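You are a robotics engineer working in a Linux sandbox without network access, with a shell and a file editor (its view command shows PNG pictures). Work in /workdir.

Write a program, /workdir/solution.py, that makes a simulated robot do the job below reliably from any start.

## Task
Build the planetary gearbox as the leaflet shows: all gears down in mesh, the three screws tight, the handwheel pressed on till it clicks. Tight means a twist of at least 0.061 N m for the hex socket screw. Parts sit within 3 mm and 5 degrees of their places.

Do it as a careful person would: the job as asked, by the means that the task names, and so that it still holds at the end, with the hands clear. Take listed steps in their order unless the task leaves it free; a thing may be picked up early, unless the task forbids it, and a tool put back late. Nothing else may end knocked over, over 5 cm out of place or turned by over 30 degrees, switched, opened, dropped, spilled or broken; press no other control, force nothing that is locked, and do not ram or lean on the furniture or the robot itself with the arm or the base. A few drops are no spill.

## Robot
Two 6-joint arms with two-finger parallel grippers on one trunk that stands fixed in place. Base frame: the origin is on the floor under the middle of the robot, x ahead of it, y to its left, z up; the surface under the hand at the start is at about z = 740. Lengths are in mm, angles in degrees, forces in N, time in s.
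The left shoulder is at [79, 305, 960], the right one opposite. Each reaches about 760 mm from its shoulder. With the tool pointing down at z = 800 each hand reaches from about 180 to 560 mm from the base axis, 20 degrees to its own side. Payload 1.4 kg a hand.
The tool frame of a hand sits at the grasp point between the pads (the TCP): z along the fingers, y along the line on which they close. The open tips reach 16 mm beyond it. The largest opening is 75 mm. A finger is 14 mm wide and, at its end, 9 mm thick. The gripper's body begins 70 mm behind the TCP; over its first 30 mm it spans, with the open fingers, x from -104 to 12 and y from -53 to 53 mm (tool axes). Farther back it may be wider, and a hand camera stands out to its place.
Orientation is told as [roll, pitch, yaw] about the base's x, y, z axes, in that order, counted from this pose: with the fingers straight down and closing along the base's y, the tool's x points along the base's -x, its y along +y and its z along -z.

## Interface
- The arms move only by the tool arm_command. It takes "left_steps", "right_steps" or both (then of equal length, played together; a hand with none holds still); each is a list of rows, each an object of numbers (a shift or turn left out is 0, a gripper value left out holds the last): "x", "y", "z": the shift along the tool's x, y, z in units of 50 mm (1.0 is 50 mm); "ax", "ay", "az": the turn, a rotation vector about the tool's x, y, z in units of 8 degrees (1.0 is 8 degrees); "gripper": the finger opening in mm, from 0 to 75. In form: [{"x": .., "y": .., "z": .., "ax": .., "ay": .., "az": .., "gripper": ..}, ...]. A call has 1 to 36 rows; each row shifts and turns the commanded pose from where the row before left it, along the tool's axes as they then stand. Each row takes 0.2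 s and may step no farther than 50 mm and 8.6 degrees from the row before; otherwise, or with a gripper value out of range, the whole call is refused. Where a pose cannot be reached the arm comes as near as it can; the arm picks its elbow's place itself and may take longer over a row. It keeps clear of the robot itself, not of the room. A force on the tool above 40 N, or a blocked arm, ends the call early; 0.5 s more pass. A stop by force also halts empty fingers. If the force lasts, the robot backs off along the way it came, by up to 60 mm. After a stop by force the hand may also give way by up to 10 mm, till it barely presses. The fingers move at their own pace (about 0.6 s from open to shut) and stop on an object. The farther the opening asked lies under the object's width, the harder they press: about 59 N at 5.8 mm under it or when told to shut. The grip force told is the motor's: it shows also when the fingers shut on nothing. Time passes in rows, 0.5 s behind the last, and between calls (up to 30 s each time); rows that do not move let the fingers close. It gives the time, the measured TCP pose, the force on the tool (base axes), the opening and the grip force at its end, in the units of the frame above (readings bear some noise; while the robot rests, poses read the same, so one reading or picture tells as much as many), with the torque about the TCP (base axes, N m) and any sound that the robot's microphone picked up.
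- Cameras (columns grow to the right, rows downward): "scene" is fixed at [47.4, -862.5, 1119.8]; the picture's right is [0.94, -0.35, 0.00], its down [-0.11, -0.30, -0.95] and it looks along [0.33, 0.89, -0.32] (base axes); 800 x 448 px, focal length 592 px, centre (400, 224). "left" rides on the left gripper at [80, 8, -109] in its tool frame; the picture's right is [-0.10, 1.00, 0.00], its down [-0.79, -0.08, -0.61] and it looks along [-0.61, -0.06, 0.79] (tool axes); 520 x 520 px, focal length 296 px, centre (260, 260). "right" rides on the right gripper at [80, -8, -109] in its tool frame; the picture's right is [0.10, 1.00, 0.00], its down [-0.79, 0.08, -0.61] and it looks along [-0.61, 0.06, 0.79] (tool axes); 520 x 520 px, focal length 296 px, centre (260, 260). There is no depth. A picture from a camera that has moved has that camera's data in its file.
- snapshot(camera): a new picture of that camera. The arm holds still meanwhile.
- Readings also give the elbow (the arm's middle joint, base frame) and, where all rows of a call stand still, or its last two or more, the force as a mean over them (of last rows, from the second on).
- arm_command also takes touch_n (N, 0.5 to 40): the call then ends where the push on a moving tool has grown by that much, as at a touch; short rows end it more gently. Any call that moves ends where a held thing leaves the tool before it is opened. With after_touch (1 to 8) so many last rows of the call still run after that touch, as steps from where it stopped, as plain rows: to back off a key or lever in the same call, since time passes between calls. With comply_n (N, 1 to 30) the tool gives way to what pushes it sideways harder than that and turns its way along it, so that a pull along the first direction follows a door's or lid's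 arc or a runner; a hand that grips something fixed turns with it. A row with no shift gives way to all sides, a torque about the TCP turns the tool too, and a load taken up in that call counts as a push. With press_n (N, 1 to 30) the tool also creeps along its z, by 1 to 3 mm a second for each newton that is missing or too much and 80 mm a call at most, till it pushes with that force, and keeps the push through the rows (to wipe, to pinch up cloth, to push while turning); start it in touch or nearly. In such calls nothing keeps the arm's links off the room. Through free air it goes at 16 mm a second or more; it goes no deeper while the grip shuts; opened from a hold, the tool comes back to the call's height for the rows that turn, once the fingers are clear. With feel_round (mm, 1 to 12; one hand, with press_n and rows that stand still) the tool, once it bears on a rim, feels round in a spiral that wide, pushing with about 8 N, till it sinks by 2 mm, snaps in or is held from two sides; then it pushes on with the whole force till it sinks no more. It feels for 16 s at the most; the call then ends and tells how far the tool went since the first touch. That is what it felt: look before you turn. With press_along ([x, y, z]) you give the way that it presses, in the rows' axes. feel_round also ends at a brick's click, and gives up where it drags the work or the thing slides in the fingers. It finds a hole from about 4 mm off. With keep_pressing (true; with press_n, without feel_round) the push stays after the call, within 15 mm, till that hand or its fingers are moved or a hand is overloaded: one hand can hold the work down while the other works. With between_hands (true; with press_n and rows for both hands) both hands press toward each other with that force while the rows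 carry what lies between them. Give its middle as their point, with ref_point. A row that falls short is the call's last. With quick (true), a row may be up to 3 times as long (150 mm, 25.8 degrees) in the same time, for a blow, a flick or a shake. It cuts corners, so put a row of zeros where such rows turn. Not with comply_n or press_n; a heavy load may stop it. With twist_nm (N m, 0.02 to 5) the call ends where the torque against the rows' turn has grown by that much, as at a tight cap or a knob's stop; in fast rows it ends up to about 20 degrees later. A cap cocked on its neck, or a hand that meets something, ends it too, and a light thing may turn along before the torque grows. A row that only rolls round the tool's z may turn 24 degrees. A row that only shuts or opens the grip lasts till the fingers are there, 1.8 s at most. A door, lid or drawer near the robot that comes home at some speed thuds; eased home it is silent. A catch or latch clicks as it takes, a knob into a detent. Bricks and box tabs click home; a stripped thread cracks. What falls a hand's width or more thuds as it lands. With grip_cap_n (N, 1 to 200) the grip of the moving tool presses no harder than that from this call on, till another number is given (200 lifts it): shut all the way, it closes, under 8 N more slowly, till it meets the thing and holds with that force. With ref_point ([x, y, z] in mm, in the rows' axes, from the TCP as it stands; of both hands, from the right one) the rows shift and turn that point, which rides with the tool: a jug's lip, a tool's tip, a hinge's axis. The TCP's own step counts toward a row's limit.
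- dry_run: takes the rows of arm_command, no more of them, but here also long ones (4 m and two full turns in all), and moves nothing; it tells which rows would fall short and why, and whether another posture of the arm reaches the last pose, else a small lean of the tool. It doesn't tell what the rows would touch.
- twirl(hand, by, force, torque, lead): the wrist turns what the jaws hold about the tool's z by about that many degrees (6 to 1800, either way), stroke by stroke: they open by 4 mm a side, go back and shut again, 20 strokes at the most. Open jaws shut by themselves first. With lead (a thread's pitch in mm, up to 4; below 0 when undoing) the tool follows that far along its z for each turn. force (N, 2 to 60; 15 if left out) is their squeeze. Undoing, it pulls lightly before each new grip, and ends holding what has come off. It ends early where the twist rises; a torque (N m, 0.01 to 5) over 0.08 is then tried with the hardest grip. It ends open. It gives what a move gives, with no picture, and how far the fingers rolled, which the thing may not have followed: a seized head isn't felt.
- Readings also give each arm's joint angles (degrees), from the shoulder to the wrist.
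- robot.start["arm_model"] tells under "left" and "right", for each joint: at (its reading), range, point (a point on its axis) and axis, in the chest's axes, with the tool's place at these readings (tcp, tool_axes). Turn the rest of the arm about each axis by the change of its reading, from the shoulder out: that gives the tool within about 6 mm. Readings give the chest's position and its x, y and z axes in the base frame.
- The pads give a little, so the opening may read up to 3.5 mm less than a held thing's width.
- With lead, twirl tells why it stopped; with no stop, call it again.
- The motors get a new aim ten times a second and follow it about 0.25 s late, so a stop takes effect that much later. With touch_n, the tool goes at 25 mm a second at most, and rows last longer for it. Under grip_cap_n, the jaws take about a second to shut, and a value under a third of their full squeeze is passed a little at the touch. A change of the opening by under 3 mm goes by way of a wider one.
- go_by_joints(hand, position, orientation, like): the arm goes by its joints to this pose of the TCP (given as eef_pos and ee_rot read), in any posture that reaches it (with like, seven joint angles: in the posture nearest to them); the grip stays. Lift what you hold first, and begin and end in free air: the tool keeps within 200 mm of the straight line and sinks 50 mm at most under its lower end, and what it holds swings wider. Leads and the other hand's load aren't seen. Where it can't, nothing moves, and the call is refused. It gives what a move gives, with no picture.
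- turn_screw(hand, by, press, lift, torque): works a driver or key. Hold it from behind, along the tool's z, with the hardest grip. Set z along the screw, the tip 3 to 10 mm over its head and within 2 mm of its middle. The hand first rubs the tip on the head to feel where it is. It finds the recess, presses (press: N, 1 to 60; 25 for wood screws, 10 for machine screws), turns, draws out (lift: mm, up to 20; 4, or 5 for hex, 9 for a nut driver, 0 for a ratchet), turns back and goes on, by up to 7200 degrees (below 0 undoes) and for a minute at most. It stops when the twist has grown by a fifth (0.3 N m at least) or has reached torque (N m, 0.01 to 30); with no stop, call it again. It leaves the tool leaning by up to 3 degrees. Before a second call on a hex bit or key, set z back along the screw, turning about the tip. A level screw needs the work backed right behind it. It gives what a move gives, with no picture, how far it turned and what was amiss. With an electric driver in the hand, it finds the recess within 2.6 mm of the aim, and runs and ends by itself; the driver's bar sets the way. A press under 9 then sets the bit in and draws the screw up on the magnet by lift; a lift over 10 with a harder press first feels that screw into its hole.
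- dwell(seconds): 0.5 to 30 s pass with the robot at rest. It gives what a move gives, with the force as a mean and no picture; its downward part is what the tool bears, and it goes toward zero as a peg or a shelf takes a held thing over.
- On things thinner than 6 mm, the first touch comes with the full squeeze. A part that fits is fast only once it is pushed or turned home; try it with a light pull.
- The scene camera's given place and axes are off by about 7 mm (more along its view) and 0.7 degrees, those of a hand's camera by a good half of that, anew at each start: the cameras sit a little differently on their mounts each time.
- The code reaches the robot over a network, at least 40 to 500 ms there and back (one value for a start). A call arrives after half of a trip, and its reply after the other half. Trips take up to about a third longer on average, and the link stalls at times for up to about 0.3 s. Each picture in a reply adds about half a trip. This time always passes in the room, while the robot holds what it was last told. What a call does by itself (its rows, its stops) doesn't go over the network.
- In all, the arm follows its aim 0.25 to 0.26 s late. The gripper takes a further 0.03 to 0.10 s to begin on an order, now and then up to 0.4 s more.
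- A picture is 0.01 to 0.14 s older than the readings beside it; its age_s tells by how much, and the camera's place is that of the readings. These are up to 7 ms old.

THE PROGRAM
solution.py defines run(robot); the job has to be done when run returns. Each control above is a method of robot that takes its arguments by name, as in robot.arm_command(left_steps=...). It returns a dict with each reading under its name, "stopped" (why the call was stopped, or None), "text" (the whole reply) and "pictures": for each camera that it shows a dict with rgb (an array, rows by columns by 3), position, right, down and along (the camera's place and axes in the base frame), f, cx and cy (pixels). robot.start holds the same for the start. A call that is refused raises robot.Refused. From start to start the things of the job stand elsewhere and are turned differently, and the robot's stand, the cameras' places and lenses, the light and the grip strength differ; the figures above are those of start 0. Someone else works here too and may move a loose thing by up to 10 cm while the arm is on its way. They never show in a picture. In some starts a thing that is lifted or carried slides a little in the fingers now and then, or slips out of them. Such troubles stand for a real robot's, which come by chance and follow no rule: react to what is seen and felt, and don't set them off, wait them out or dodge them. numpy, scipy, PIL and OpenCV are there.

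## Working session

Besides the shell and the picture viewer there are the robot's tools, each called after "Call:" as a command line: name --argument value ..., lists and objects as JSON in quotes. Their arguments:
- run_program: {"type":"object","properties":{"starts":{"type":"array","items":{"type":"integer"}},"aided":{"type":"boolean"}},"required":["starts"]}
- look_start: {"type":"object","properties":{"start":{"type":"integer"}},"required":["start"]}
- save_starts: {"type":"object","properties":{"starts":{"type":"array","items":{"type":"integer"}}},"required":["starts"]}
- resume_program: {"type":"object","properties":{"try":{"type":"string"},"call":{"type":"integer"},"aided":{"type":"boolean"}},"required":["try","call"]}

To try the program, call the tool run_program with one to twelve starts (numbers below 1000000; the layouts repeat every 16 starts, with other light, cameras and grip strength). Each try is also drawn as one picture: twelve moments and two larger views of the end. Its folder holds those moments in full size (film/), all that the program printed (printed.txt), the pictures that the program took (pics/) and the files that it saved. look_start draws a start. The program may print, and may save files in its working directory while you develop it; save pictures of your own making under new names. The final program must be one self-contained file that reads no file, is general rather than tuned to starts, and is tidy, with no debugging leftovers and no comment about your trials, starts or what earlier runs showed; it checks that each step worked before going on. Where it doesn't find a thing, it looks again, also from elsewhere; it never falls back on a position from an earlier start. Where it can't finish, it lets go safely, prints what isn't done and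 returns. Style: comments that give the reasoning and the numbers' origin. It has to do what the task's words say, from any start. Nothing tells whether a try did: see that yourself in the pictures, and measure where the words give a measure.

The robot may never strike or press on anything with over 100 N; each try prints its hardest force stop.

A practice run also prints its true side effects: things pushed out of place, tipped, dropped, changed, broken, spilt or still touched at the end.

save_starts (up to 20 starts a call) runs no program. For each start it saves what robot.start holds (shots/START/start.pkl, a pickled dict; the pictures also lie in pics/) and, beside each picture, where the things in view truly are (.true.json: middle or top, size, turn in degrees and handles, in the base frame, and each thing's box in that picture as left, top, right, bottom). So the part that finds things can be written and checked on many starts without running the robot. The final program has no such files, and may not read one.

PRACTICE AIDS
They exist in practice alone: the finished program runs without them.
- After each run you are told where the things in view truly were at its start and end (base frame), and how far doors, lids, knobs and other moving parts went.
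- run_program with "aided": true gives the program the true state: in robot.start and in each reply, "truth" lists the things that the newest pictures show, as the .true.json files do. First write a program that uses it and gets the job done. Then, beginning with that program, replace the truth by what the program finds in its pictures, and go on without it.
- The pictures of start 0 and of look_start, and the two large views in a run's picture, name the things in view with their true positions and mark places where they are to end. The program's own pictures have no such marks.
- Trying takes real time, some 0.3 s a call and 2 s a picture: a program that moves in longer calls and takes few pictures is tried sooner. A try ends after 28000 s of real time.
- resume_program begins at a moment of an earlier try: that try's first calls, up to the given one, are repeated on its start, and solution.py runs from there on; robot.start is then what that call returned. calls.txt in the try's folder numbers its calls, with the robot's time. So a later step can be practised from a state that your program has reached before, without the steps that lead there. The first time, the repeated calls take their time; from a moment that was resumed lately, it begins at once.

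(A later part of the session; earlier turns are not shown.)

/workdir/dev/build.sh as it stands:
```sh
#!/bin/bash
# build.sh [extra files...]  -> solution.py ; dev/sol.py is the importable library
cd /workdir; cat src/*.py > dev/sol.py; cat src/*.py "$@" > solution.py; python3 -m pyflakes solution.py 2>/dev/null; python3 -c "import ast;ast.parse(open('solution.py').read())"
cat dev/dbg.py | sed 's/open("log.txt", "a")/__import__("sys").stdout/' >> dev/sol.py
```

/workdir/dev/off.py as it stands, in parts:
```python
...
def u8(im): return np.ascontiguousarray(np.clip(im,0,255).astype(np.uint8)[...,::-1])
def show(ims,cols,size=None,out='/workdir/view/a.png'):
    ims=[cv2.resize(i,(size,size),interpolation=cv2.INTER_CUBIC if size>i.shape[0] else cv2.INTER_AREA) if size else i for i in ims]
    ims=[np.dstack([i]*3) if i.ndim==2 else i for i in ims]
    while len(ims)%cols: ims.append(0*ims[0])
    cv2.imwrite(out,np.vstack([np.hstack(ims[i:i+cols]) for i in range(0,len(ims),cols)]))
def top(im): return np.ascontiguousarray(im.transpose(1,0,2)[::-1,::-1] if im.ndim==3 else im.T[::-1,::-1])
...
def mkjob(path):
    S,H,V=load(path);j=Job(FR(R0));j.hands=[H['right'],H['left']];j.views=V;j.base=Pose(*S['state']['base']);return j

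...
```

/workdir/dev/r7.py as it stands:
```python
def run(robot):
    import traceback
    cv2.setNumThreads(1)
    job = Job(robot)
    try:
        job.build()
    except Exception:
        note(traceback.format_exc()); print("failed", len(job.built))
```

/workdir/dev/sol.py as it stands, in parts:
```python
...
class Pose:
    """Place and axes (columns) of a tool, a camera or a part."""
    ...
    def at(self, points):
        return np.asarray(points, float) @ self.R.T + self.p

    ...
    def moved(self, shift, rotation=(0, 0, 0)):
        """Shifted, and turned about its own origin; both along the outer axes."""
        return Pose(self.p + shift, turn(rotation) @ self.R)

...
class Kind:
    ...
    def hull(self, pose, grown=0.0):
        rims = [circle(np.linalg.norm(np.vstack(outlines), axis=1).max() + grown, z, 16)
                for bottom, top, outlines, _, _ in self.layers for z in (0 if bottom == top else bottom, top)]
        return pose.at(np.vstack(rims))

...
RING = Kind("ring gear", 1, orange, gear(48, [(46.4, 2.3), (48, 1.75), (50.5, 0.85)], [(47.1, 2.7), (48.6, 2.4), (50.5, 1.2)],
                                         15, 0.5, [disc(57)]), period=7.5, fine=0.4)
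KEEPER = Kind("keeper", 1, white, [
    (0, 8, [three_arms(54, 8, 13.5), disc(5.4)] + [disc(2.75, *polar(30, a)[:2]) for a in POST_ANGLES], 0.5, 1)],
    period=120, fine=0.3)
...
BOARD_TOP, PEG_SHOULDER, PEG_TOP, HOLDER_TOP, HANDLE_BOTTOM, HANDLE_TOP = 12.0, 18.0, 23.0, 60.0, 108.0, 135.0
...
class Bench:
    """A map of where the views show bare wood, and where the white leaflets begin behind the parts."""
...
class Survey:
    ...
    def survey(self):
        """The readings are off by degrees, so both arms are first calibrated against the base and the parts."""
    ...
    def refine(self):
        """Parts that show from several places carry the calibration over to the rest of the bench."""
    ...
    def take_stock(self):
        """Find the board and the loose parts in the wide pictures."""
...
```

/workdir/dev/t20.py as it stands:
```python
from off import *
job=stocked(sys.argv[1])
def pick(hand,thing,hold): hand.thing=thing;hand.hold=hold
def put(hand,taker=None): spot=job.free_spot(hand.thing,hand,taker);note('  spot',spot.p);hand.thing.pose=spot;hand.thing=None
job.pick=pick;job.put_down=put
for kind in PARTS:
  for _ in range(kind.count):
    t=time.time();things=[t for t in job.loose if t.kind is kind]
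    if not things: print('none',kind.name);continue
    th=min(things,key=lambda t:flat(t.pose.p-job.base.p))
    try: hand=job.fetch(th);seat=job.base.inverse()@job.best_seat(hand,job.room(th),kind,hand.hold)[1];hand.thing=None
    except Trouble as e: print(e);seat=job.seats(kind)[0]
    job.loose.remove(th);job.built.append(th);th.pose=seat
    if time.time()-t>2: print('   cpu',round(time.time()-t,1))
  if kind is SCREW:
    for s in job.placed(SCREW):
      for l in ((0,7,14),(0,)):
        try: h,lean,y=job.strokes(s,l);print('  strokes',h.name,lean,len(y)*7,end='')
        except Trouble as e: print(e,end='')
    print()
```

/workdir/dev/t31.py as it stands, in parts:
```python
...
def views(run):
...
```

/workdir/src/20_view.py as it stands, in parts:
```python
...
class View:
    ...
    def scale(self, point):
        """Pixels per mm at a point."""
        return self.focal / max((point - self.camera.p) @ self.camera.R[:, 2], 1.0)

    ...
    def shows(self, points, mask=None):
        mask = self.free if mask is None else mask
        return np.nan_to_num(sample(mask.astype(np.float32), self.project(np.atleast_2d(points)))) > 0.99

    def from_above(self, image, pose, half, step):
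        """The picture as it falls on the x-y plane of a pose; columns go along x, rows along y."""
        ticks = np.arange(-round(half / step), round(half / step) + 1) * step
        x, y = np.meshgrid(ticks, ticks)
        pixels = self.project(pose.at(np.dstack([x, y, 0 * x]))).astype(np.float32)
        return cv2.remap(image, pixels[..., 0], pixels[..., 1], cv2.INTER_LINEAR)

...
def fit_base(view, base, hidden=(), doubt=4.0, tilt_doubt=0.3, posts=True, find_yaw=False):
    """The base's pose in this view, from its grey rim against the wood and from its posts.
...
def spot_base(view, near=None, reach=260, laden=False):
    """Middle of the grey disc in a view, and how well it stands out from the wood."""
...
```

```bash
cd /workdir && sed -n 256,308p src/65_work.py; sed -i 's/for l in ((0,7,14),(0,)):/for l in (0,):/; s/job.strokes(s,l)/job.strokes(s)/' dev/t20.py; cd dev; (timeout 500 python3 t20.py 023_start81 2>&1 | cut -c1-170 | grep -v "^board" | tail -40)
```

```text
    def approach(self, hand):
        """Carry the held part over its seat, which is told in the base's frame."""
        kind = hand.thing.kind
        for _ in range(3):
            seat = self.best_seat(hand, self.room(hand.thing), kind, hand.hold)[1]
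            if seat is None:
                raise Trouble(f"the hand does not reach the seat of the {kind.name}")
            seat, before = self.base.inverse() @ seat, self.base
            self.travel(hand, (self.base @ Pose([*seat.p[:2], HEIGHTS[kind][2] + 36], seat.R)) @ hand.hold)
            view = hand.look()
            self.see_held(view, 5)
            if not self.see_base(view, 6):
                hand.go(within_reach(hand, hand.pose.moved(UP * 70)), rest=2)
                if not self.find_base([view, hand.look()]):
                    raise Trouble("the base is not where it was")
            elif flat(self.base.p - before.p) < 12:
                self.see_gears(view)
                return seat
        raise Trouble("the base does not stay in its place")

    def insert(self, hand):
        """Lower the held part onto a seat, and tell that seat."""
        kind, seat, aside = hand.thing.kind, self.approach(hand), np.zeros(3)
        rest, entry, first = HEIGHTS[kind]
        down, clashes = rest + np.clip((entry - rest) / 2, 2.5, 5), 0

        def tool(height):
            meshed = nearest_alike(kind, self.seats(kind)[0], seat.yaw) @ Pose([0, 0, 0], rz(TOOTH_SEARCH[clashes] * kind.period))
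            return self.base @ Pose([*seat.p[:2], height], meshed.R) @ hand.hold

        def part():
            return self.base.inverse() @ hand.part

        def check(held):
            view = hand.look()
            if held:
                self.see_held(view, 3)
            snap(view, "tried", kind, hand.part) if not held else 0
            self.see_base(view, 3)
            self.see_gears(view)
        # A trial run stops just short of the work: it shows how the joints trail there.
        hand.descend(tool(first + (9 if kind is SCREW else 4)))
        check(True)
        note(" @ trial", where(self, hand, seat), hand.trail)
        hand.heard = ""
        for along, across in SEARCH:
            dither = rz(hand.pose.yaw + 180) @ [along, across, 0]
            hand.descend(tool(entry).moved(aside + dither), beyond=5, height=30 + first - entry)
            note(" @ in", where(self, hand, seat), hand.force, "aside", rz(-hand.pose.yaw - 180) @ aside, along, across)
            if entry == first and 0.8 < part().p[2] - first < 5:
                # Nothing stands that high: the part hangs lower than was thought, along the camera's line of sight.
                sight = hand.part.p - (hand.pose @ hand.mount).p
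stock ring gear [349.8 61.8 740.0] 3.92 13
stock keeper [502.5 30.9 740.0] 4.03 14
stock planet [370.8 269.2 740.0] 3.66 11
stock planet [527.4 153.0 740.0] 2.89 11
stock planet [566.2 217.3 740.0] 1.92 8
stock handwheel [337.6 -293.8 740.0] 4.93 14
stock sun gear [553.1 -242.3 740.0] 4.42 16
stock bearing [466.8 -274.3 752.0] 2.98 11
stock bearing [497.6 -234.2 752.0] 2.49 10
stock bearing [481.8 -339.9 752.0] 1.35 6
stock screw [388.4 -239.2 740.0] 6.64 19
stock screw [534.5 -127.6 740.0] 4.37 14
stock screw [476.3 -440.3 740.0] 1.95 6
== bearing [497.6 -234.2 752.0] direct right 0 0.23 0.00 0.23 3.00 t 0.00
== bearing [466.8 -274.3 752.0] direct right 0 0.00 0.01 0.01 3.01 t 0.00
== bearing [481.8 -339.9 752.0] direct right -14 1.49 0.03 3.66 4.83 t 0.00
== sun gear [553.1 -242.3 740.0] direct right 0 0.33 1.77 2.10 4.77 t 0.00
== planet [527.4 153.0 740.0] direct left 14 0.00 0.00 1.97 3.00 t 0.00
== planet [566.2 217.3 740.0] relay left 7 0.24 0.00 7.03 3.32 t 0.00
  spot [325.0 -45.0 740.0]
== planet [325.0 -45.0 740.0] direct right 0 0.00 0.00 0.00 6.00 t 0.00
== planet [370.8 269.2 740.0] relay left 0 0.00 0.05 9.04 3.06 t 0.00
  spot [325.0 -45.0 740.0]
== planet [325.0 -45.0 740.0] direct right 0 0.00 0.05 0.06 6.05 t 0.00
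== ring gear [349.8 61.8 740.0] direct right 0 0.00 0.24 0.24 3.24 t 0.00
== keeper [502.5 30.9 740.0] direct right -7 0.80 0.50 1.84 3.50 t 0.00
== screw [534.5 -127.6 740.0] direct right 0 0.36 0.35 0.72 3.35 t 0.00
== screw [388.4 -239.2 740.0] direct right 0 0.00 0.35 0.35 3.35 t 0.00
== screw [476.3 -440.3 740.0] relay right -21 0.31 0.35 5.52 4.37 t 0.00
  spot [370.0 -225.0 740.0]
== screw [370.0 -225.0 740.0] direct right 0 0.00 0.35 0.36 6.35 t 0.00
  strokes right 0 210  strokes right 7 217  strokes right 7 217
== handwheel [337.6 -293.8 740.0] direct right 0 0.00 0.18 0.18 3.18 t 0.00
```

```bash
cd /workdir/dev && cat t31.py; cat sn.py; ls ../runs | tail -12
```

```text
from sn import *
import sol,time
src=open('sol.py').read();F=src[src.index('def fit_base'):src.index('def spot_base')]
def variant(k):
    ns=dict(vars(sol));exec(F.replace('blur(view.rgb[..., 0], 0.6)',f'blur(view.rgb[..., 0]-{k}*view.rgb[..., 2], 0.6)').replace('warm > cool + 0.12 * outside',f'warm > cool + {0.12/(1-.6*k)} * outside').replace('if close.sum() < max','base.frac=close.sum()/good.sum();base.rms=np.sqrt(np.mean(fit.fun[:good.sum()][close]**2))\n    if 0 and close.sum() < max'),ns);return ns['fit_base']
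V={k:variant(k) for k in (0,.5,.8)}
def views(run):
    S=pickle.load(open(f'../runs/{run}/survey.pkl','rb'));b=Pose(*S['state']['base']);built=[]
    for i,d in enumerate(snaps(run)):
        if d['tag']=='after': built.append(d['kind'])
        if d['tag'] in('find',) : continue
        v=sview(d)
        if flat(v.tool.p-b.p)>75: continue
        k=K[d['kind']];hid=k.solids(Pose(*d['pose']),1) if d['tag'] in('held','tried') else []
        yield i,d,v,b,hid,built
if __name__=='__main__':
  for run in sys.argv[1:]:
    last=None;R={k:[] for k in V}
    for i,d,v,b,hid,built in views(run):
        if i%2: continue
        g=last or b
        if last is None: g=Pose(spot_base(v,b.p,130,laden=True)[0],b.R)
        def hide(g): return hid+([RING.hull(g@Pose([0,0,10]),1.5)] if 'ring gear' in built else [])+([np.vstack([g.at(circle(54,34.5)),g.at(circle(54,26.5))])] if 'keeper' in built else [])
        r=V[.5](v,g,hide(g),10,posts=False)
        if r is None: print(i,'none');continue
        last=Pose([*r.p[:2],740],b.R)
        for k in V:
            q=V[k](v,r.moved([1,1,0]),hide(r),4,posts=False)
            R[k].append([len(built),q.frac,q.rms,q.rim_points,*(q.p-r.p),q.p[2]] if q else [len(built)]+[np.nan]*7)
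    for k in V:
        A=np.array(R[k])
        for nm,m in(('bare',A[:,0]<8),('ring',A[:,0]>=8)):
            if m.any(): B=A[m];print(run,k,nm,m.sum(),'nan',np.isnan(B[:,1]).sum(),'frac',np.nanpercentile(B[:,1],[0,10,50]),'rms',np.nanmean(B[:,2]).round(2),'n',np.nanpercentile(B[:,3],[0,50]),'d',np.nanmean(B[:,4:7],0),np.nanstd(B[:,4:7],0),'z',np.nanmean(B[:,7]).round(1),np.nanstd(B[:,7]).round(2))
from off import *
K={k.name:k for k in PARTS}
def snaps(run):
    out=[];f=open(f'/workdir/runs/{run}/snaps.pkl','rb')
    while 1:
        try: out.append(pickle.load(f))
        except EOFError: return out
def sview(d):
    H={n:Hand(FR(R0),n) for n in('left','right')};return mkview(H,d)
def crop(d,w=130,S=300,draw=True,at=None):
    v=sview(d);pose=Pose(*d['pose']) if d['pose'] else None;k=K.get(d['kind'])
    c=v.project(at if at is not None else pose.at([0,0,k.height/2]) if pose else v.tool.at([0,0,30]))
    M=np.array([[-S/w,0,S/2+c[0]*S/w],[0,-S/w,S/2+c[1]*S/w]]);im=cv2.warpAffine(u8(v.rgb),M,(S,S),flags=cv2.INTER_CUBIC)
    if pose and draw:
        for b,t,O,_,_ in k.layers:
            for o in O:
                p=v.project(pose.at(np.column_stack([o,0*o[:,0]+t])))@M[:,:2].T+M[:,2]
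                for x,y in p[::max(1,len(p)//20) if len(p)<60 else 1]: cv2.circle(im,(int(round(x)),int(round(y))),0,(0,255,0),2 if len(p)<60 else 1)
    return im
if __name__=='__main__':
    D=snaps(sys.argv[1]);w=int(sys.argv[2]);S=int(sys.argv[3]);ims=[]
    idx=[i for a in sys.argv[5:] for i in (range(int(a.split('-')[0]),int(a.split('-')[-1])+1))]
    for i in idx:
        if i>=len(D): continue
        im=crop(D[i],w,S);cv2.putText(im,f"{i} {D[i]['tag']}",(3,14),0,.5,(0,255,255),1);ims.append(im)
    show(ims,int(sys.argv[4]))
021_start55
021_start62
022_start59
022_start65
022_start68
022_start71
023_start80
023_start81
023_start83
023_start87
024_start80
024_start81
```

```bash
cd /workdir/dev && cat > t32.py <<'EOF'
from t31 import views
from sn import *
for run in sys.argv[1:]:
    last=None;R=[]
    for i,d,v,b,hid,built in views(run):
        if i%2: continue
        g=last or b
        if last is None: g=Pose(spot_base(v,b.p,130,laden=True)[0],b.R)
        def hide(g): return hid+([RING.hull(g@Pose([0,0,10]),1.5)] if 'ring gear' in built else [])+([KEEPER.hull(g@Pose([0,0,26.5]),1.5)] if 'keeper' in built else [])
        r=fit_base(v,g,hide(g),10,posts=False)
        if r is None: print(run,i,d['tag'],len(built),'none');continue
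        last=Pose([*r.p[:2],740],b.R)
        q=fit_base(v,r.moved([1,1,0]),hide(r),4,posts=False)
        R.append([len(built),q.rim_points,*(q.p-r.p),q.p[2]] if q else [len(built)]+[np.nan]*5)
    A=np.array(R)
    for nm,m in(('bare',A[:,0]<8),('ring',A[:,0]>=8)):
        if m.any(): B=A[m];print(run,nm,m.sum(),'nan',np.isnan(B[:,1]).sum(),'n',np.nanpercentile(B[:,1],[0,50]),'d',np.nanmean(B[:,2:5],0),np.nanstd(B[:,2:5],0),'z',np.nanmean(B[:,5]).round(1),np.nanstd(B[:,5]).round(2))
EOF
sed -i 's/^V={k:variant.*/V={}/' t31.py
timeout 550 python3 t32.py 023_start80 023_start83 023_start81 022_start59 2>&1 | cut -c1-200 | tail -30
```

```text
023_start80 bare 23 nan 0 n [47. 84.] d [ 0. -0. -0.] [0. 0. 0.] z 739.3 0.99
023_start80 ring 34 nan 0 n [29. 57.] d [-0.    0.01 -0.04] [0.01 0.02 0.09] z 739.9 0.63
023_start83 bare 17 nan 0 n [47. 90.] d [-0.  0. -0.] [0. 0. 0.] z 739.3 1.09
023_start83 ring 62 nan 0 n [45. 59.] d [ 0.   -0.   -0.01] [0.   0.   0.04] z 739.3 0.78
023_start81 bare 4 nan 0 n [76.  87.5] d [-0. -0.  0.] [0. 0. 0.] z 740.0 0.42
022_start59 bare 14 nan 0 n [38. 57.] d [-0.01  0.   -0.03] [0.02 0.   0.09] z 739.6 0.67
```

```bash
cd /workdir && dev/build.sh dev/dbg.py dev/r7.py
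```

```text
(no output)
```

Call:
run_program --starts '[98,99,103,105]'

```text
start 98: the program ran to its end; ended at 1132 s after 739 calls; force stops 0; side effects: tri plinth is still touched; picture: runs/025_start98/film.png
truly, at the start (base frame, mm): gearbox base middle [445.0, -137.0, 754.0], turned -90.0 degrees; ball bearing middle [492.0, -281.0, 755.0], turned -89.0 degrees; planet gear middle [486.0, 143.0, 747.0], turned 76.0 degrees; ball bearing middle [534.0, -263.0, 755.0], turned -90.0 degrees; planet gear middle [537.0, 231.0, 747.0], turned 169.0 degrees; ball bearing middle [519.0, -346.0, 755.0], turned -84.0 degrees; planet gear middle [512.0, 58.0, 747.0], turned -173.0 degrees; sun gear middle [340.0, -68.0, 759.0], turned 164.0 degrees; ring gear middle [390.0, 73.0, 747.0], turned -90.0 degrees; three-armed keeper middle [586.0, -40.0, 744.0], turned 161.0 degrees; hex socket screw middle [666.0, -362.0, 747.0], turned -141.0 degrees; hex socket screw middle [424.0, -409.0, 747.0], turned 122.0 degrees; hex socket screw middle [538.0, -165.0, 747.0], turned 9.0 degrees; handwheel middle [405.0, -303.0, 748.0], turned -158.0 degrees; model plinth middle [471.0, 412.0, 749.0], turned -90.0 degrees; tee handle hex key middle [520.0, -391.0, 813.0], turned 0.0 degrees
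truly, at the end (base frame, mm): gearbox base middle [443.0, -137.0, 754.0], turned -90.0 degrees; planet gear middle [428.0, -162.0, 758.0], turned 48.0 degrees; planet gear middle [428.0, -110.0, 758.0], turned 171.0 degrees; planet gear middle [473.0, -137.0, 758.0], turned 151.0 degrees; sun gear middle [443.0, -137.0, 770.0], turned 150.0 degrees; ring gear middle [443.0, -136.0, 757.0], turned -90.0 degrees; three-armed keeper middle [438.0, -146.0, 770.0], turned 150.0 degrees; hex socket screw middle [666.0, -362.0, 747.0], turned -141.0 degrees; hex socket screw middle [473.0, -137.0, 776.0], turned -111.0 degrees; hex socket screw middle [428.0, -110.0, 776.0], turned -14.0 degrees; handwheel middle [405.0, -303.0, 748.0], turned -158.0 degrees; model plinth middle [471.0, 413.0, 749.0], turned -90.0 degrees; tee handle hex key middle [520.0, -391.0, 813.0], turned 0.0 degrees; belly rib middle [499.0, 661.0, 785.0], turned -90.0 degrees; hind leg piece middle [555.0, 667.0, 790.0], turned -90.0 degrees; plywood dinosaur leaflet middle [745.0, 540.0, 873.0], turned -90.0 degrees
Looking again, as something lies beside the screw.
Looking again, as something lies beside the screw.
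Looking again, as something lies beside the screw.
Looking again, as something lies beside the screw.
failed 11

start 99: the program ran to its end; ended at 1528 s after 957 calls; force stops 0; side effects: none; picture: runs/025_start99/film.png
truly, at the start (base frame, mm): gearbox base middle [382.0, 57.0, 754.0], turned -88.0 degrees; ball bearing middle [445.0, -86.0, 755.0], turned -94.0 degrees; planet gear middle [355.0, 392.0, 747.0], turned 59.0 degrees; ball bearing middle [485.0, -90.0, 761.0], turned -90.0 degrees; planet gear middle [543.0, 347.0, 747.0], turned -126.0 degrees; ball bearing middle [485.0, -136.0, 761.0], turned -90.0 degrees; planet gear middle [598.0, 419.0, 747.0], turned -65.0 degrees; sun gear middle [487.0, 59.0, 759.0], turned 108.0 degrees; ring gear middle [340.0, 234.0, 747.0], turned -82.0 degrees; three-armed keeper middle [537.0, 163.0, 744.0], turned -27.0 degrees; hex socket screw middle [288.0, 8.0, 747.0], turned -36.0 degrees; hex socket screw middle [550.0, 1.0, 747.0], turned -120.0 degrees; hex socket screw middle [451.0, 165.0, 747.0], turned -92.0 degrees; handwheel middle [327.0, -62.0, 748.0], turned 49.0 degrees; tee handle hex key middle [470.0, -191.0, 813.0], turned 0.0 degrees; planetary gearbox leaflet middle [737.0, 130.0, 873.0], turned -84.0 degrees
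truly, at the end (base frame, mm): gearbox base middle [384.0, 54.0, 754.0], turned -87.0 degrees; planet gear middle [370.0, 27.0, 758.0], turned -54.0 degrees; planet gear middle [413.0, 55.0, 758.0], turned 165.0 degrees; planet gear middle [367.0, 79.0, 758.0], turned -12.0 degrees; sun gear middle [383.0, 54.0, 770.0], turned 163.0 degrees; ring gear middle [383.0, 53.0, 757.0], turned -150.0 degrees; three-armed keeper middle [396.0, 54.0, 770.0], turned -88.0 degrees; hex socket screw middle [367.0, 79.0, 772.0], turned -40.0 degrees; hex socket screw middle [413.0, 56.0, 772.0], turned -150.0 degrees; hex socket screw middle [370.0, 27.0, 772.0], turned -143.0 degrees; handwheel middle [383.0, 54.0, 787.0], turned 102.0 degrees; tee handle hex key middle [470.0, -191.0, 813.0], turned 0.0 degrees; model plinth middle [421.0, 612.0, 749.0], turned -90.0 degrees

start 103: the program ran to its end; ended at 2015 s after 1230 calls; force stops 0; side effects: none; picture: runs/025_start103/film.png
truly, at the start (base frame, mm): gearbox base middle [352.0, 19.0, 754.0], turned 93.0 degrees; ball bearing middle [444.0, -111.0, 755.0], turned -97.0 degrees; planet gear middle [364.0, 316.0, 747.0], turned 92.0 degrees; ball bearing middle [485.0, -140.0, 761.0], turned -90.0 degrees; planet gear middle [477.0, 331.0, 747.0], turned -131.0 degrees; ball bearing middle [467.0, -197.0, 755.0], turned -112.0 degrees; planet gear middle [534.0, 25.0, 747.0], turned 49.0 degrees; sun gear middle [338.0, -89.0, 759.0], turned 148.0 degrees; ring gear middle [382.0, 194.0, 747.0], turned -103.0 degrees; three-armed keeper middle [526.0, 148.0, 744.0], turned 6.0 degrees; hex socket screw middle [477.0, 14.0, 747.0], turned 158.0 degrees; hex socket screw middle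 [558.0, -78.0, 747.0], turned -164.0 degrees; handwheel middle [387.0, -266.0, 748.0], turned 44.0 degrees; tee handle hex key middle [470.0, -241.0, 813.0], turned 0.0 degrees; planetary gearbox leaflet middle [721.0, 165.0, 873.0], turned -86.0 degrees; model plinth middle [421.0, 562.0, 749.0], turned -90.0 degrees
truly, at the end (base frame, mm): gearbox base middle [351.0, 14.0, 754.0], turned 92.0 degrees; planet gear middle [365.0, 40.0, 758.0], turned 106.0 degrees; planet gear middle [321.0, 12.0, 758.0], turned 65.0 degrees; planet gear middle [367.0, -12.0, 758.0], turned -135.0 degrees; sun gear middle [351.0, 14.0, 770.0], turned -167.0 degrees; ring gear middle [351.0, 14.0, 757.0], turned -113.0 degrees; three-armed keeper middle [358.0, 4.0, 770.0], turned -148.0 degrees; hex socket screw middle [365.0, 40.0, 772.0], turned -67.0 degrees; hex socket screw middle [367.0, -11.0, 772.0], turned 23.0 degrees; hex socket screw middle [321.0, 13.0, 772.0], turned -76.0 degrees; handwheel middle [351.0, 14.0, 787.0], turned 54.0 degrees; tee handle hex key middle [470.0, -241.0, 813.0], turned 0.0 degrees; model plinth middle [421.0, 562.0, 749.0], turned -90.0 degrees
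Looking again, as the planet did not go down.
Looking again, as the handwheel is not where it was.
Looking again, as the handwheel is not where it was.

start 105: the program ran to its end; ended at 480 s after 292 calls; force stops 0; side effects: none; picture: runs/025_start105/film.png
truly, at the start (base frame, mm): gearbox base middle [436.0, -134.0, 754.0], turned 178.0 degrees; ball bearing middle [535.0, -244.0, 761.0], turned -90.0 degrees; planet gear middle [561.0, 264.0, 747.0], turned -13.0 degrees; ball bearing middle [516.0, -293.0, 755.0], turned -74.0 degrees; planet gear middle [543.0, 133.0, 747.0], turned 17.0 degrees; ball bearing middle [500.0, -336.0, 755.0], turned -103.0 degrees; planet gear middle [434.0, 167.0, 747.0], turned 53.0 degrees; sun gear middle [387.0, -312.0, 759.0], turned 12.0 degrees; ring gear middle [447.0, 21.0, 747.0], turned 83.0 degrees; three-armed keeper middle [604.0, -146.0, 744.0], turned -83.0 degrees; hex socket screw middle [536.0, -5.0, 747.0], turned 78.0 degrees; hex socket screw middle [591.0, 26.0, 747.0], turned -95.0 degrees; hex socket screw middle [422.0, -247.0, 747.0], turned 164.0 degrees; handwheel middle [693.0, -379.0, 748.0], turned 155.0 degrees; tee handle hex key middle [520.0, -391.0, 813.0], turned 0.0 degrees; model plinth middle [471.0, 412.0, 749.0], turned -90.0 degrees
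truly, at the end (base frame, mm): gearbox base middle [435.0, -134.0, 754.0], turned 178.0 degrees; ball bearing middle [462.0, -120.0, 754.0], turned -25.0 degrees; planet gear middle [561.0, 264.0, 747.0], turned -13.0 degrees; ball bearing middle [516.0, -293.0, 755.0], turned -74.0 degrees; planet gear middle [543.0, 133.0, 747.0], turned 17.0 degrees; ball bearing middle [500.0, -336.0, 755.0], turned -103.0 degrees; planet gear middle [434.0, 167.0, 747.0], turned 53.0 degrees; sun gear middle [387.0, -312.0, 759.0], turned 12.0 degrees; ring gear middle [447.0, 21.0, 747.0], turned 83.0 degrees; three-armed keeper middle [604.0, -146.0, 744.0], turned -83.0 degrees; hex socket screw middle [536.0, -5.0, 747.0], turned 78.0 degrees; hex socket screw middle [591.0, 26.0, 747.0], turned -95.0 degrees; hex socket screw middle [422.0, -247.0, 747.0], turned 164.0 degrees; handwheel middle [693.0, -379.0, 748.0], turned 155.0 degrees; tee handle hex key middle [520.0, -391.0, 813.0], turned 0.0 degrees; model plinth middle [471.0, 412.0, 749.0], turned -90.0 degrees
Looking again, as a bearing was not found.
Looking again, as a bearing was not found.
Looking again, as a bearing was not found.
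Looking again, as a bearing was not found.
failed 1
```

```bash
cd /workdir; grep -E "^(==|!!)|heard|cut|stroke.*STOP|  head" runs/025_start99/log.txt | cut -c1-150
```

```text
== bearing [439.1 -81.6 752.0] direct right 0 0.00 0.01 0.01 3.01 t 55.20
== bearing [482.3 -86.5 752.0] direct right 0 0.36 0.00 0.54 3.00 t 178.80
== bearing [482.5 -132.3 752.0] direct right -7 3.85 0.00 4.68 6.92 t 240.20
== sun gear [480.0 64.5 740.0] direct left 0 0.09 1.78 1.86 4.78 t 91.80
== planet [531.9 353.2 740.0] direct left 0 0.04 0.00 0.04 3.00 t 347.50
== planet [343.5 397.2 740.0] direct left 0 0.00 0.07 0.07 3.07 t 394.70
== planet [587.3 425.6 740.0] relay left 21 0.00 0.17 4.11 3.88 t 432.00
== planet [371.9 -78.1 740.0] direct right 0 0.06 0.17 0.24 6.17 t 309.80
== ring gear [330.9 238.6 740.0] direct left 0 0.00 0.13 0.23 3.13 t 470.90
== keeper [523.6 159.1 740.0] direct left 0 0.31 0.53 0.84 3.53 t 580.40
== screw [282.1 10.8 740.0] direct left 0 0.00 0.35 0.35 3.35 t 626.70
== screw [442.7 170.3 740.0] direct left 0 0.00 0.36 0.37 3.36 t 671.70
== screw [542.5 6.3 740.0] relay left 21 0.00 0.37 4.52 4.08 t 708.30
== screw [414.2 165.6 740.0] direct left 0 0.00 0.37 0.37 6.37 t 739.00
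== tighten left 7 217 t 773.90
   stroke 1844.51 20.23 105 STOP -0.04 6.20 41.70
   stroke 1864.73 19.44 105 STOP -0.06 6.10 42.10
   stroke 1884.17 20.49 105 STOP -0.04 6.30 40.20
  head -0.29
== tighten left 7 217 t 1008.50
   stroke 1844.02 5.91 105 STOP 0.00 6.50 43.30
   stroke 1849.92 2.32 105 STOP 0.02 6.50 42.40
   stroke 1852.25 1.30 105 STOP 0.03 6.20 37.00
  head 0.25
== tighten left 0 196 t 1236.00
   stroke 1804.45 71.44 105 STOP -0.03 6.20 43.00
   stroke 1875.89 10.70 105 STOP -0.02 6.20 44.80
   stroke 1886.59 15.73 105 STOP -0.04 6.60 43.50
  head -0.12
== handwheel [320.8 -59.8 740.0] direct left 0 0.00 0.22 0.22 3.22 t 1483.00
  heard snap
```

View /workdir/runs/025_start99/film.png

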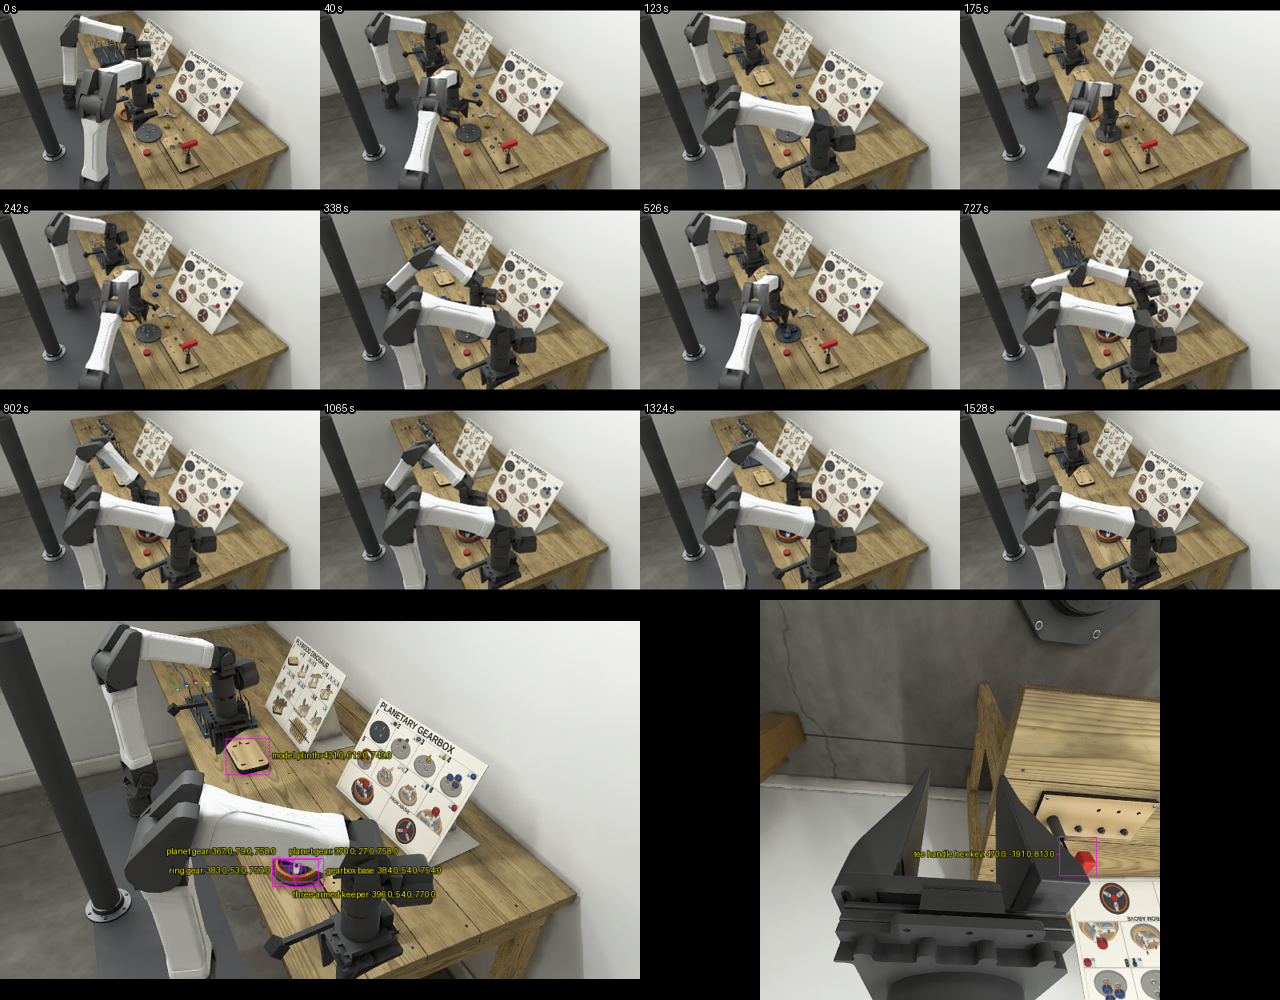

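```bash
cd /workdir && grep -E "^(==|!!|stock|board)|heard|cut|stroke.*STOP|  head" runs/025_start105/log.txt | grep -vE "stock (ring|keeper|planet|sun|screw|handw)" | cut -c1-150; echo; grep -E "^(==|!!)|heard|cut|stroke.*STOP|  head" runs/025_start103/log.txt | cut -c1-150;  echo; grep -E "^(==|!!)|heard|cut|stroke.*STOP|  head" runs/025_start98/log.txt | cut -c1-150; tail -30 runs/025_start98/log.txt | cut -c1-170
```

```text
board [504.2 -410.5 740.0] 0.00 [507.9 -418.4 740.0] -2.13 0.72 [508.7 -416.4 740.0] -2.46 0.77 [508.6 -416.2 740.0] -2.72 0.82 [506.8 -416.2 740.0] -
stock bearing [534.4 -275.1 752.0] 0.50 2
== bearing [534.4 -275.1 752.0] direct right 0 0.41 0.00 0.42 3.00 t 55.60
!! trouble a bearing was not found
board [503.0 -414.8 740.0] 0.00 [507.0 -417.0 740.0] -2.67 0.66 [507.0 -418.6 740.0] -2.22 0.89 [507.7 -418.3 740.0] -2.19 0.79 [508.9 -415.7 740.0] -
!! trouble a bearing was not found
board [505.0 -415.7 740.0] 0.00 [507.1 -417.4 740.0] -2.61 0.66 [506.9 -418.8 740.0] -2.25 0.91 [508.0 -418.1 740.0] -2.19 0.78 [508.9 -416.5 740.0] -
!! trouble a bearing was not found
board [505.7 -413.6 740.0] -9.00 [506.9 -417.3 740.0] -2.56 0.66 [507.1 -418.7 740.0] -2.22 0.91 [507.8 -417.6 740.0] -2.08 0.79 [508.3 -416.1 740.0] 
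!! trouble a bearing was not found
board [502.8 -413.6 740.0] 0.00 [506.6 -417.1 740.0] -2.47 0.66 [507.2 -418.4 740.0] -2.23 0.89 [507.7 -417.8 740.0] -2.15 0.79 [509.0 -415.9 740.0] -

== bearing [439.3 -111.2 752.0] direct right 0 0.00 0.00 0.00 3.00 t 56.30
== bearing [483.1 -143.1 752.0] direct right 0 0.30 0.02 0.32 3.02 t 158.00
== bearing [459.7 -199.6 752.0] direct right -7 4.67 0.08 5.25 7.83 t 197.10
== sun gear [333.6 -89.1 740.0] direct right 0 0.00 1.78 1.79 4.78 t 266.40
== planet [528.6 24.8 740.0] direct left -7 2.52 0.00 3.10 3.71 t 93.90
== planet [359.9 316.2 740.0] direct left 0 0.00 0.00 0.28 3.00 t 354.40
== planet [471.5 330.3 740.0] direct left 0 0.00 0.57 0.63 3.57 t 391.70
!! trouble the planet did not go down
== planet [421.6 313.6 740.0] direct left 0 0.00 0.23 0.28 3.23 t 594.40
== ring gear [377.5 194.8 740.0] direct left 0 0.00 0.05 0.05 3.05 t 657.80
== keeper [521.8 136.3 740.0] direct left 0 0.92 0.47 1.38 3.47 t 716.70
== screw [471.5 13.0 740.0] direct left 0 0.28 0.36 0.64 3.36 t 757.30
== screw [551.3 -78.5 740.0] direct right -7 0.77 0.36 1.68 3.36 t 568.70
== screw [481.6 281.0 740.0] direct left 0 0.00 0.36 0.36 3.36 t 811.70
== tighten left 0 217 t 898.20
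   stroke 1740.09 69.60 105 STOP -0.03 6.40 21.60
   stroke 1809.69 6.53 105 STOP -0.07 5.90 42.30
   stroke 1816.22 10.95 105 STOP -0.03 6.40 21.80
  head 0.13
== tighten left 7 217 t 1127.20
   stroke 1838.64 13.76 105 STOP -0.02 6.20 45.60
   stroke 1956.83 42.13 105 STOP -0.01 6.30 21.80
   stroke 1998.96 43.37 105 STOP -0.03 6.80 40.20
   stroke 2042.33 1.25 105 STOP -0.03 6.80 42.10
  head -0.07
== tighten right 0 217 t 860.80
   stroke 1738.97 71.88 105 STOP -0.01 6.40 46.00
   stroke 1810.85 16.34 105 STOP -0.01 6.80 21.70
   stroke 1827.19 12.76 105 STOP -0.06 6.30 43.20
  head -0.01
== handwheel [379.5 -268.4 740.0] relay right 35 0.00 0.14 7.35 5.10 t 1712.70
!! trouble the handwheel is not where it was
== handwheel [379.4 -268.4 740.0] relay right 35 0.00 0.14 7.43 5.10 t 1760.50
!! trouble the handwheel is not where it was
== handwheel [379.2 -268.5 740.0] relay right 35 0.00 0.14 6.91 5.10 t 1848.90
== handwheel [387.1 197.7 740.0] direct left 0 0.00 0.14 0.14 6.14 t 1874.60
  heard snap

== bearing [481.4 -295.4 752.0] direct right 0 0.00 0.01 0.01 3.01 t 51.30
== bearing [523.3 -279.2 752.0] direct right 0 0.38 0.00 0.38 3.00 t 149.30
== bearing [505.4 -361.5 752.0] direct right -7 6.39 0.05 6.96 9.52 t 191.50
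== sun gear [337.4 -76.7 740.0] direct right 0 0.00 1.77 1.77 4.77 t 230.80
== planet [510.6 45.5 740.0] relay left 14 0.00 0.00 4.41 3.32 t 85.60
== planet [338.7 -60.1 740.0] direct right 0 0.00 0.00 0.00 6.00 t 273.80
== planet [488.5 130.4 740.0] relay left 0 0.00 0.34 4.41 3.34 t 307.40
== planet [340.7 -59.9 740.0] direct right 0 0.00 0.34 0.34 6.34 t 352.20
== planet [542.8 217.3 740.0] relay left 7 0.00 0.32 4.41 3.40 t 385.90
== planet [339.6 -59.7 740.0] direct right 0 0.00 0.32 0.32 6.32 t 432.80
== ring gear [391.8 62.9 740.0] direct right 0 0.02 0.09 0.11 3.09 t 507.90
== keeper [587.0 -45.9 740.0] relay right 35 0.01 0.49 inf 5.46 t 553.60
== keeper [359.2 -10.0 740.0] direct right 0 0.01 0.49 0.50 6.49 t 589.10
== screw [530.6 -181.0 740.0] direct right 0 0.13 0.36 0.49 3.36 t 629.10
== screw [408.2 -422.4 740.0] direct right 0 0.41 0.36 0.77 3.36 t 667.30
== screw [456.7 340.6 740.0] relay left 0 0.00 0.36 inf 3.36 t 466.80
!! trouble something lies beside the screw
== screw [457.0 340.3 740.0] relay left 0 0.00 0.36 inf 3.36 t 800.50
!! trouble something lies beside the screw
== screw [457.5 340.6 740.0] relay left 0 0.00 0.36 inf 3.36 t 901.00
!! trouble something lies beside the screw
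== screw [516.7 338.4 740.0] relay left 0 0.00 0.37 inf 3.37 t 1000.80
!! trouble something lies beside the screw
== screw [456.6 342.0 740.0] relay left 0 0.00 0.36 inf 3.36 t 1097.30
 refind screw [-2.9 1.0 0.0] 0.00 0.82 1.00
   # 98 find
 touch [0.2 0.2 13.9] [-0.1 -0.0 0.0] [2.0 0.7 12.5]
 refind screw [-0.3 -0.5 0.0] 0.00 0.85 1.00
   # 99 find
 touch [0.3 -0.5 13.9] [0.2 0.0 -0.2] [0.6 0.0 11.6]
 refind screw [0.0 -0.1 0.0] 0.00 0.85 1.00
   # 100 find
 touch [-0.3 0.1 13.8] [0.3 0.0 -0.2] [0.0 -1.0 11.5]
 refind screw [0.2 0.8 0.0] 0.00 0.86 1.00
   # 101 find
Traceback (most recent call last):
  File "solution.py", line 2043, in run
    job.build()
    ~~~~~~~~~^^
  File "solution.py", line 1975, in build
    self.persist(self.add, kind)
    ~~~~~~~~~~~~^^^^^^^^^^^^^^^^
  File "solution.py", line 1969, in persist
    step(*arguments)
    ~~~~^^^^^^^^^^^^
  File "solution.py", line 1840, in add
    hand = self.fetch(thing)
  File "solution.py", line 1724, in fetch
    self.pick(hand, thing, holding(kind, way, lean))
    ~~~~~~~~~^^^^^^^^^^^^^^^^^^^^^^^^^^^^^^^^^^^^^^^
  File "solution.py", line 1595, in pick
    raise Trouble("something lies beside the " + kind.name)
<run_path>.Trouble: something lies beside the screw
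```

View /workdir/runs/025_start98/film.png

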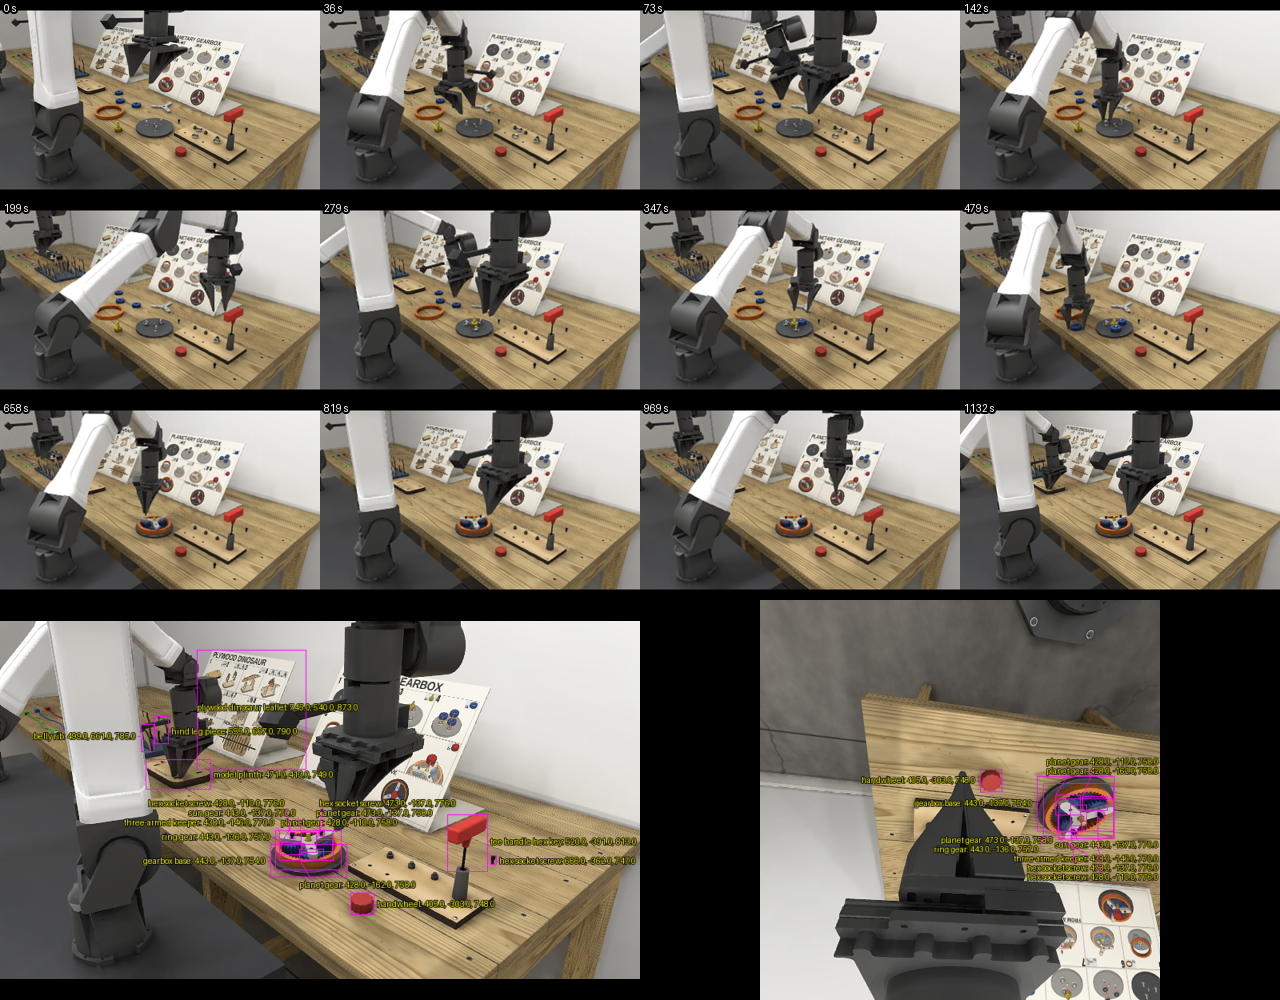

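```bash
cd /workdir/dev && cat > t33.py <<'EOF'
from off import *
j=mkjob(f'/workdir/runs/{sys.argv[1]}/survey.pkl');j.refine();j.bench=Bench(j.views);j.take_stock()
ims=[]
c=j.board@Pose([-9,90,BOARD_TOP+7])
for v in j.views:
    if v.shows(c.at([[0,0,0],[0,40,0],[0,-40,0]])).sum()>1:
        im=top(u8(v.from_above(v.rgb*(0.5+0.5*v.free[...,None]),c,100,0.8)))
        cv2.putText(im,f"{v.scale(c.p):.2f}",(3,14),0,.5,(0,255,255),1);ims.append(im)
show(ims,5)
EOF
python3 t33.py 025_start105 | cut -c1-150 | grep stock
```

```text
stock ring gear [453.6 0.5 740.0] 4.09 16
stock keeper [591.9 -176.4 740.0] 5.05 18
stock planet [447.3 149.6 740.0] 4.16 13
stock planet [553.2 110.2 740.0] 2.95 12
stock planet [577.7 239.4 740.0] 2.33 9
stock handwheel [684.6 -413.8 740.0] 0.62 3
stock sun gear [378.8 -331.9 740.0] 5.03 17
stock bearing [534.4 -275.1 752.0] 0.50 2
stock screw [416.4 -267.8 740.0] 7.02 19
stock screw [540.7 -30.9 740.0] 6.74 18
stock screw [597.4 -0.3 740.0] 3.26 10
```

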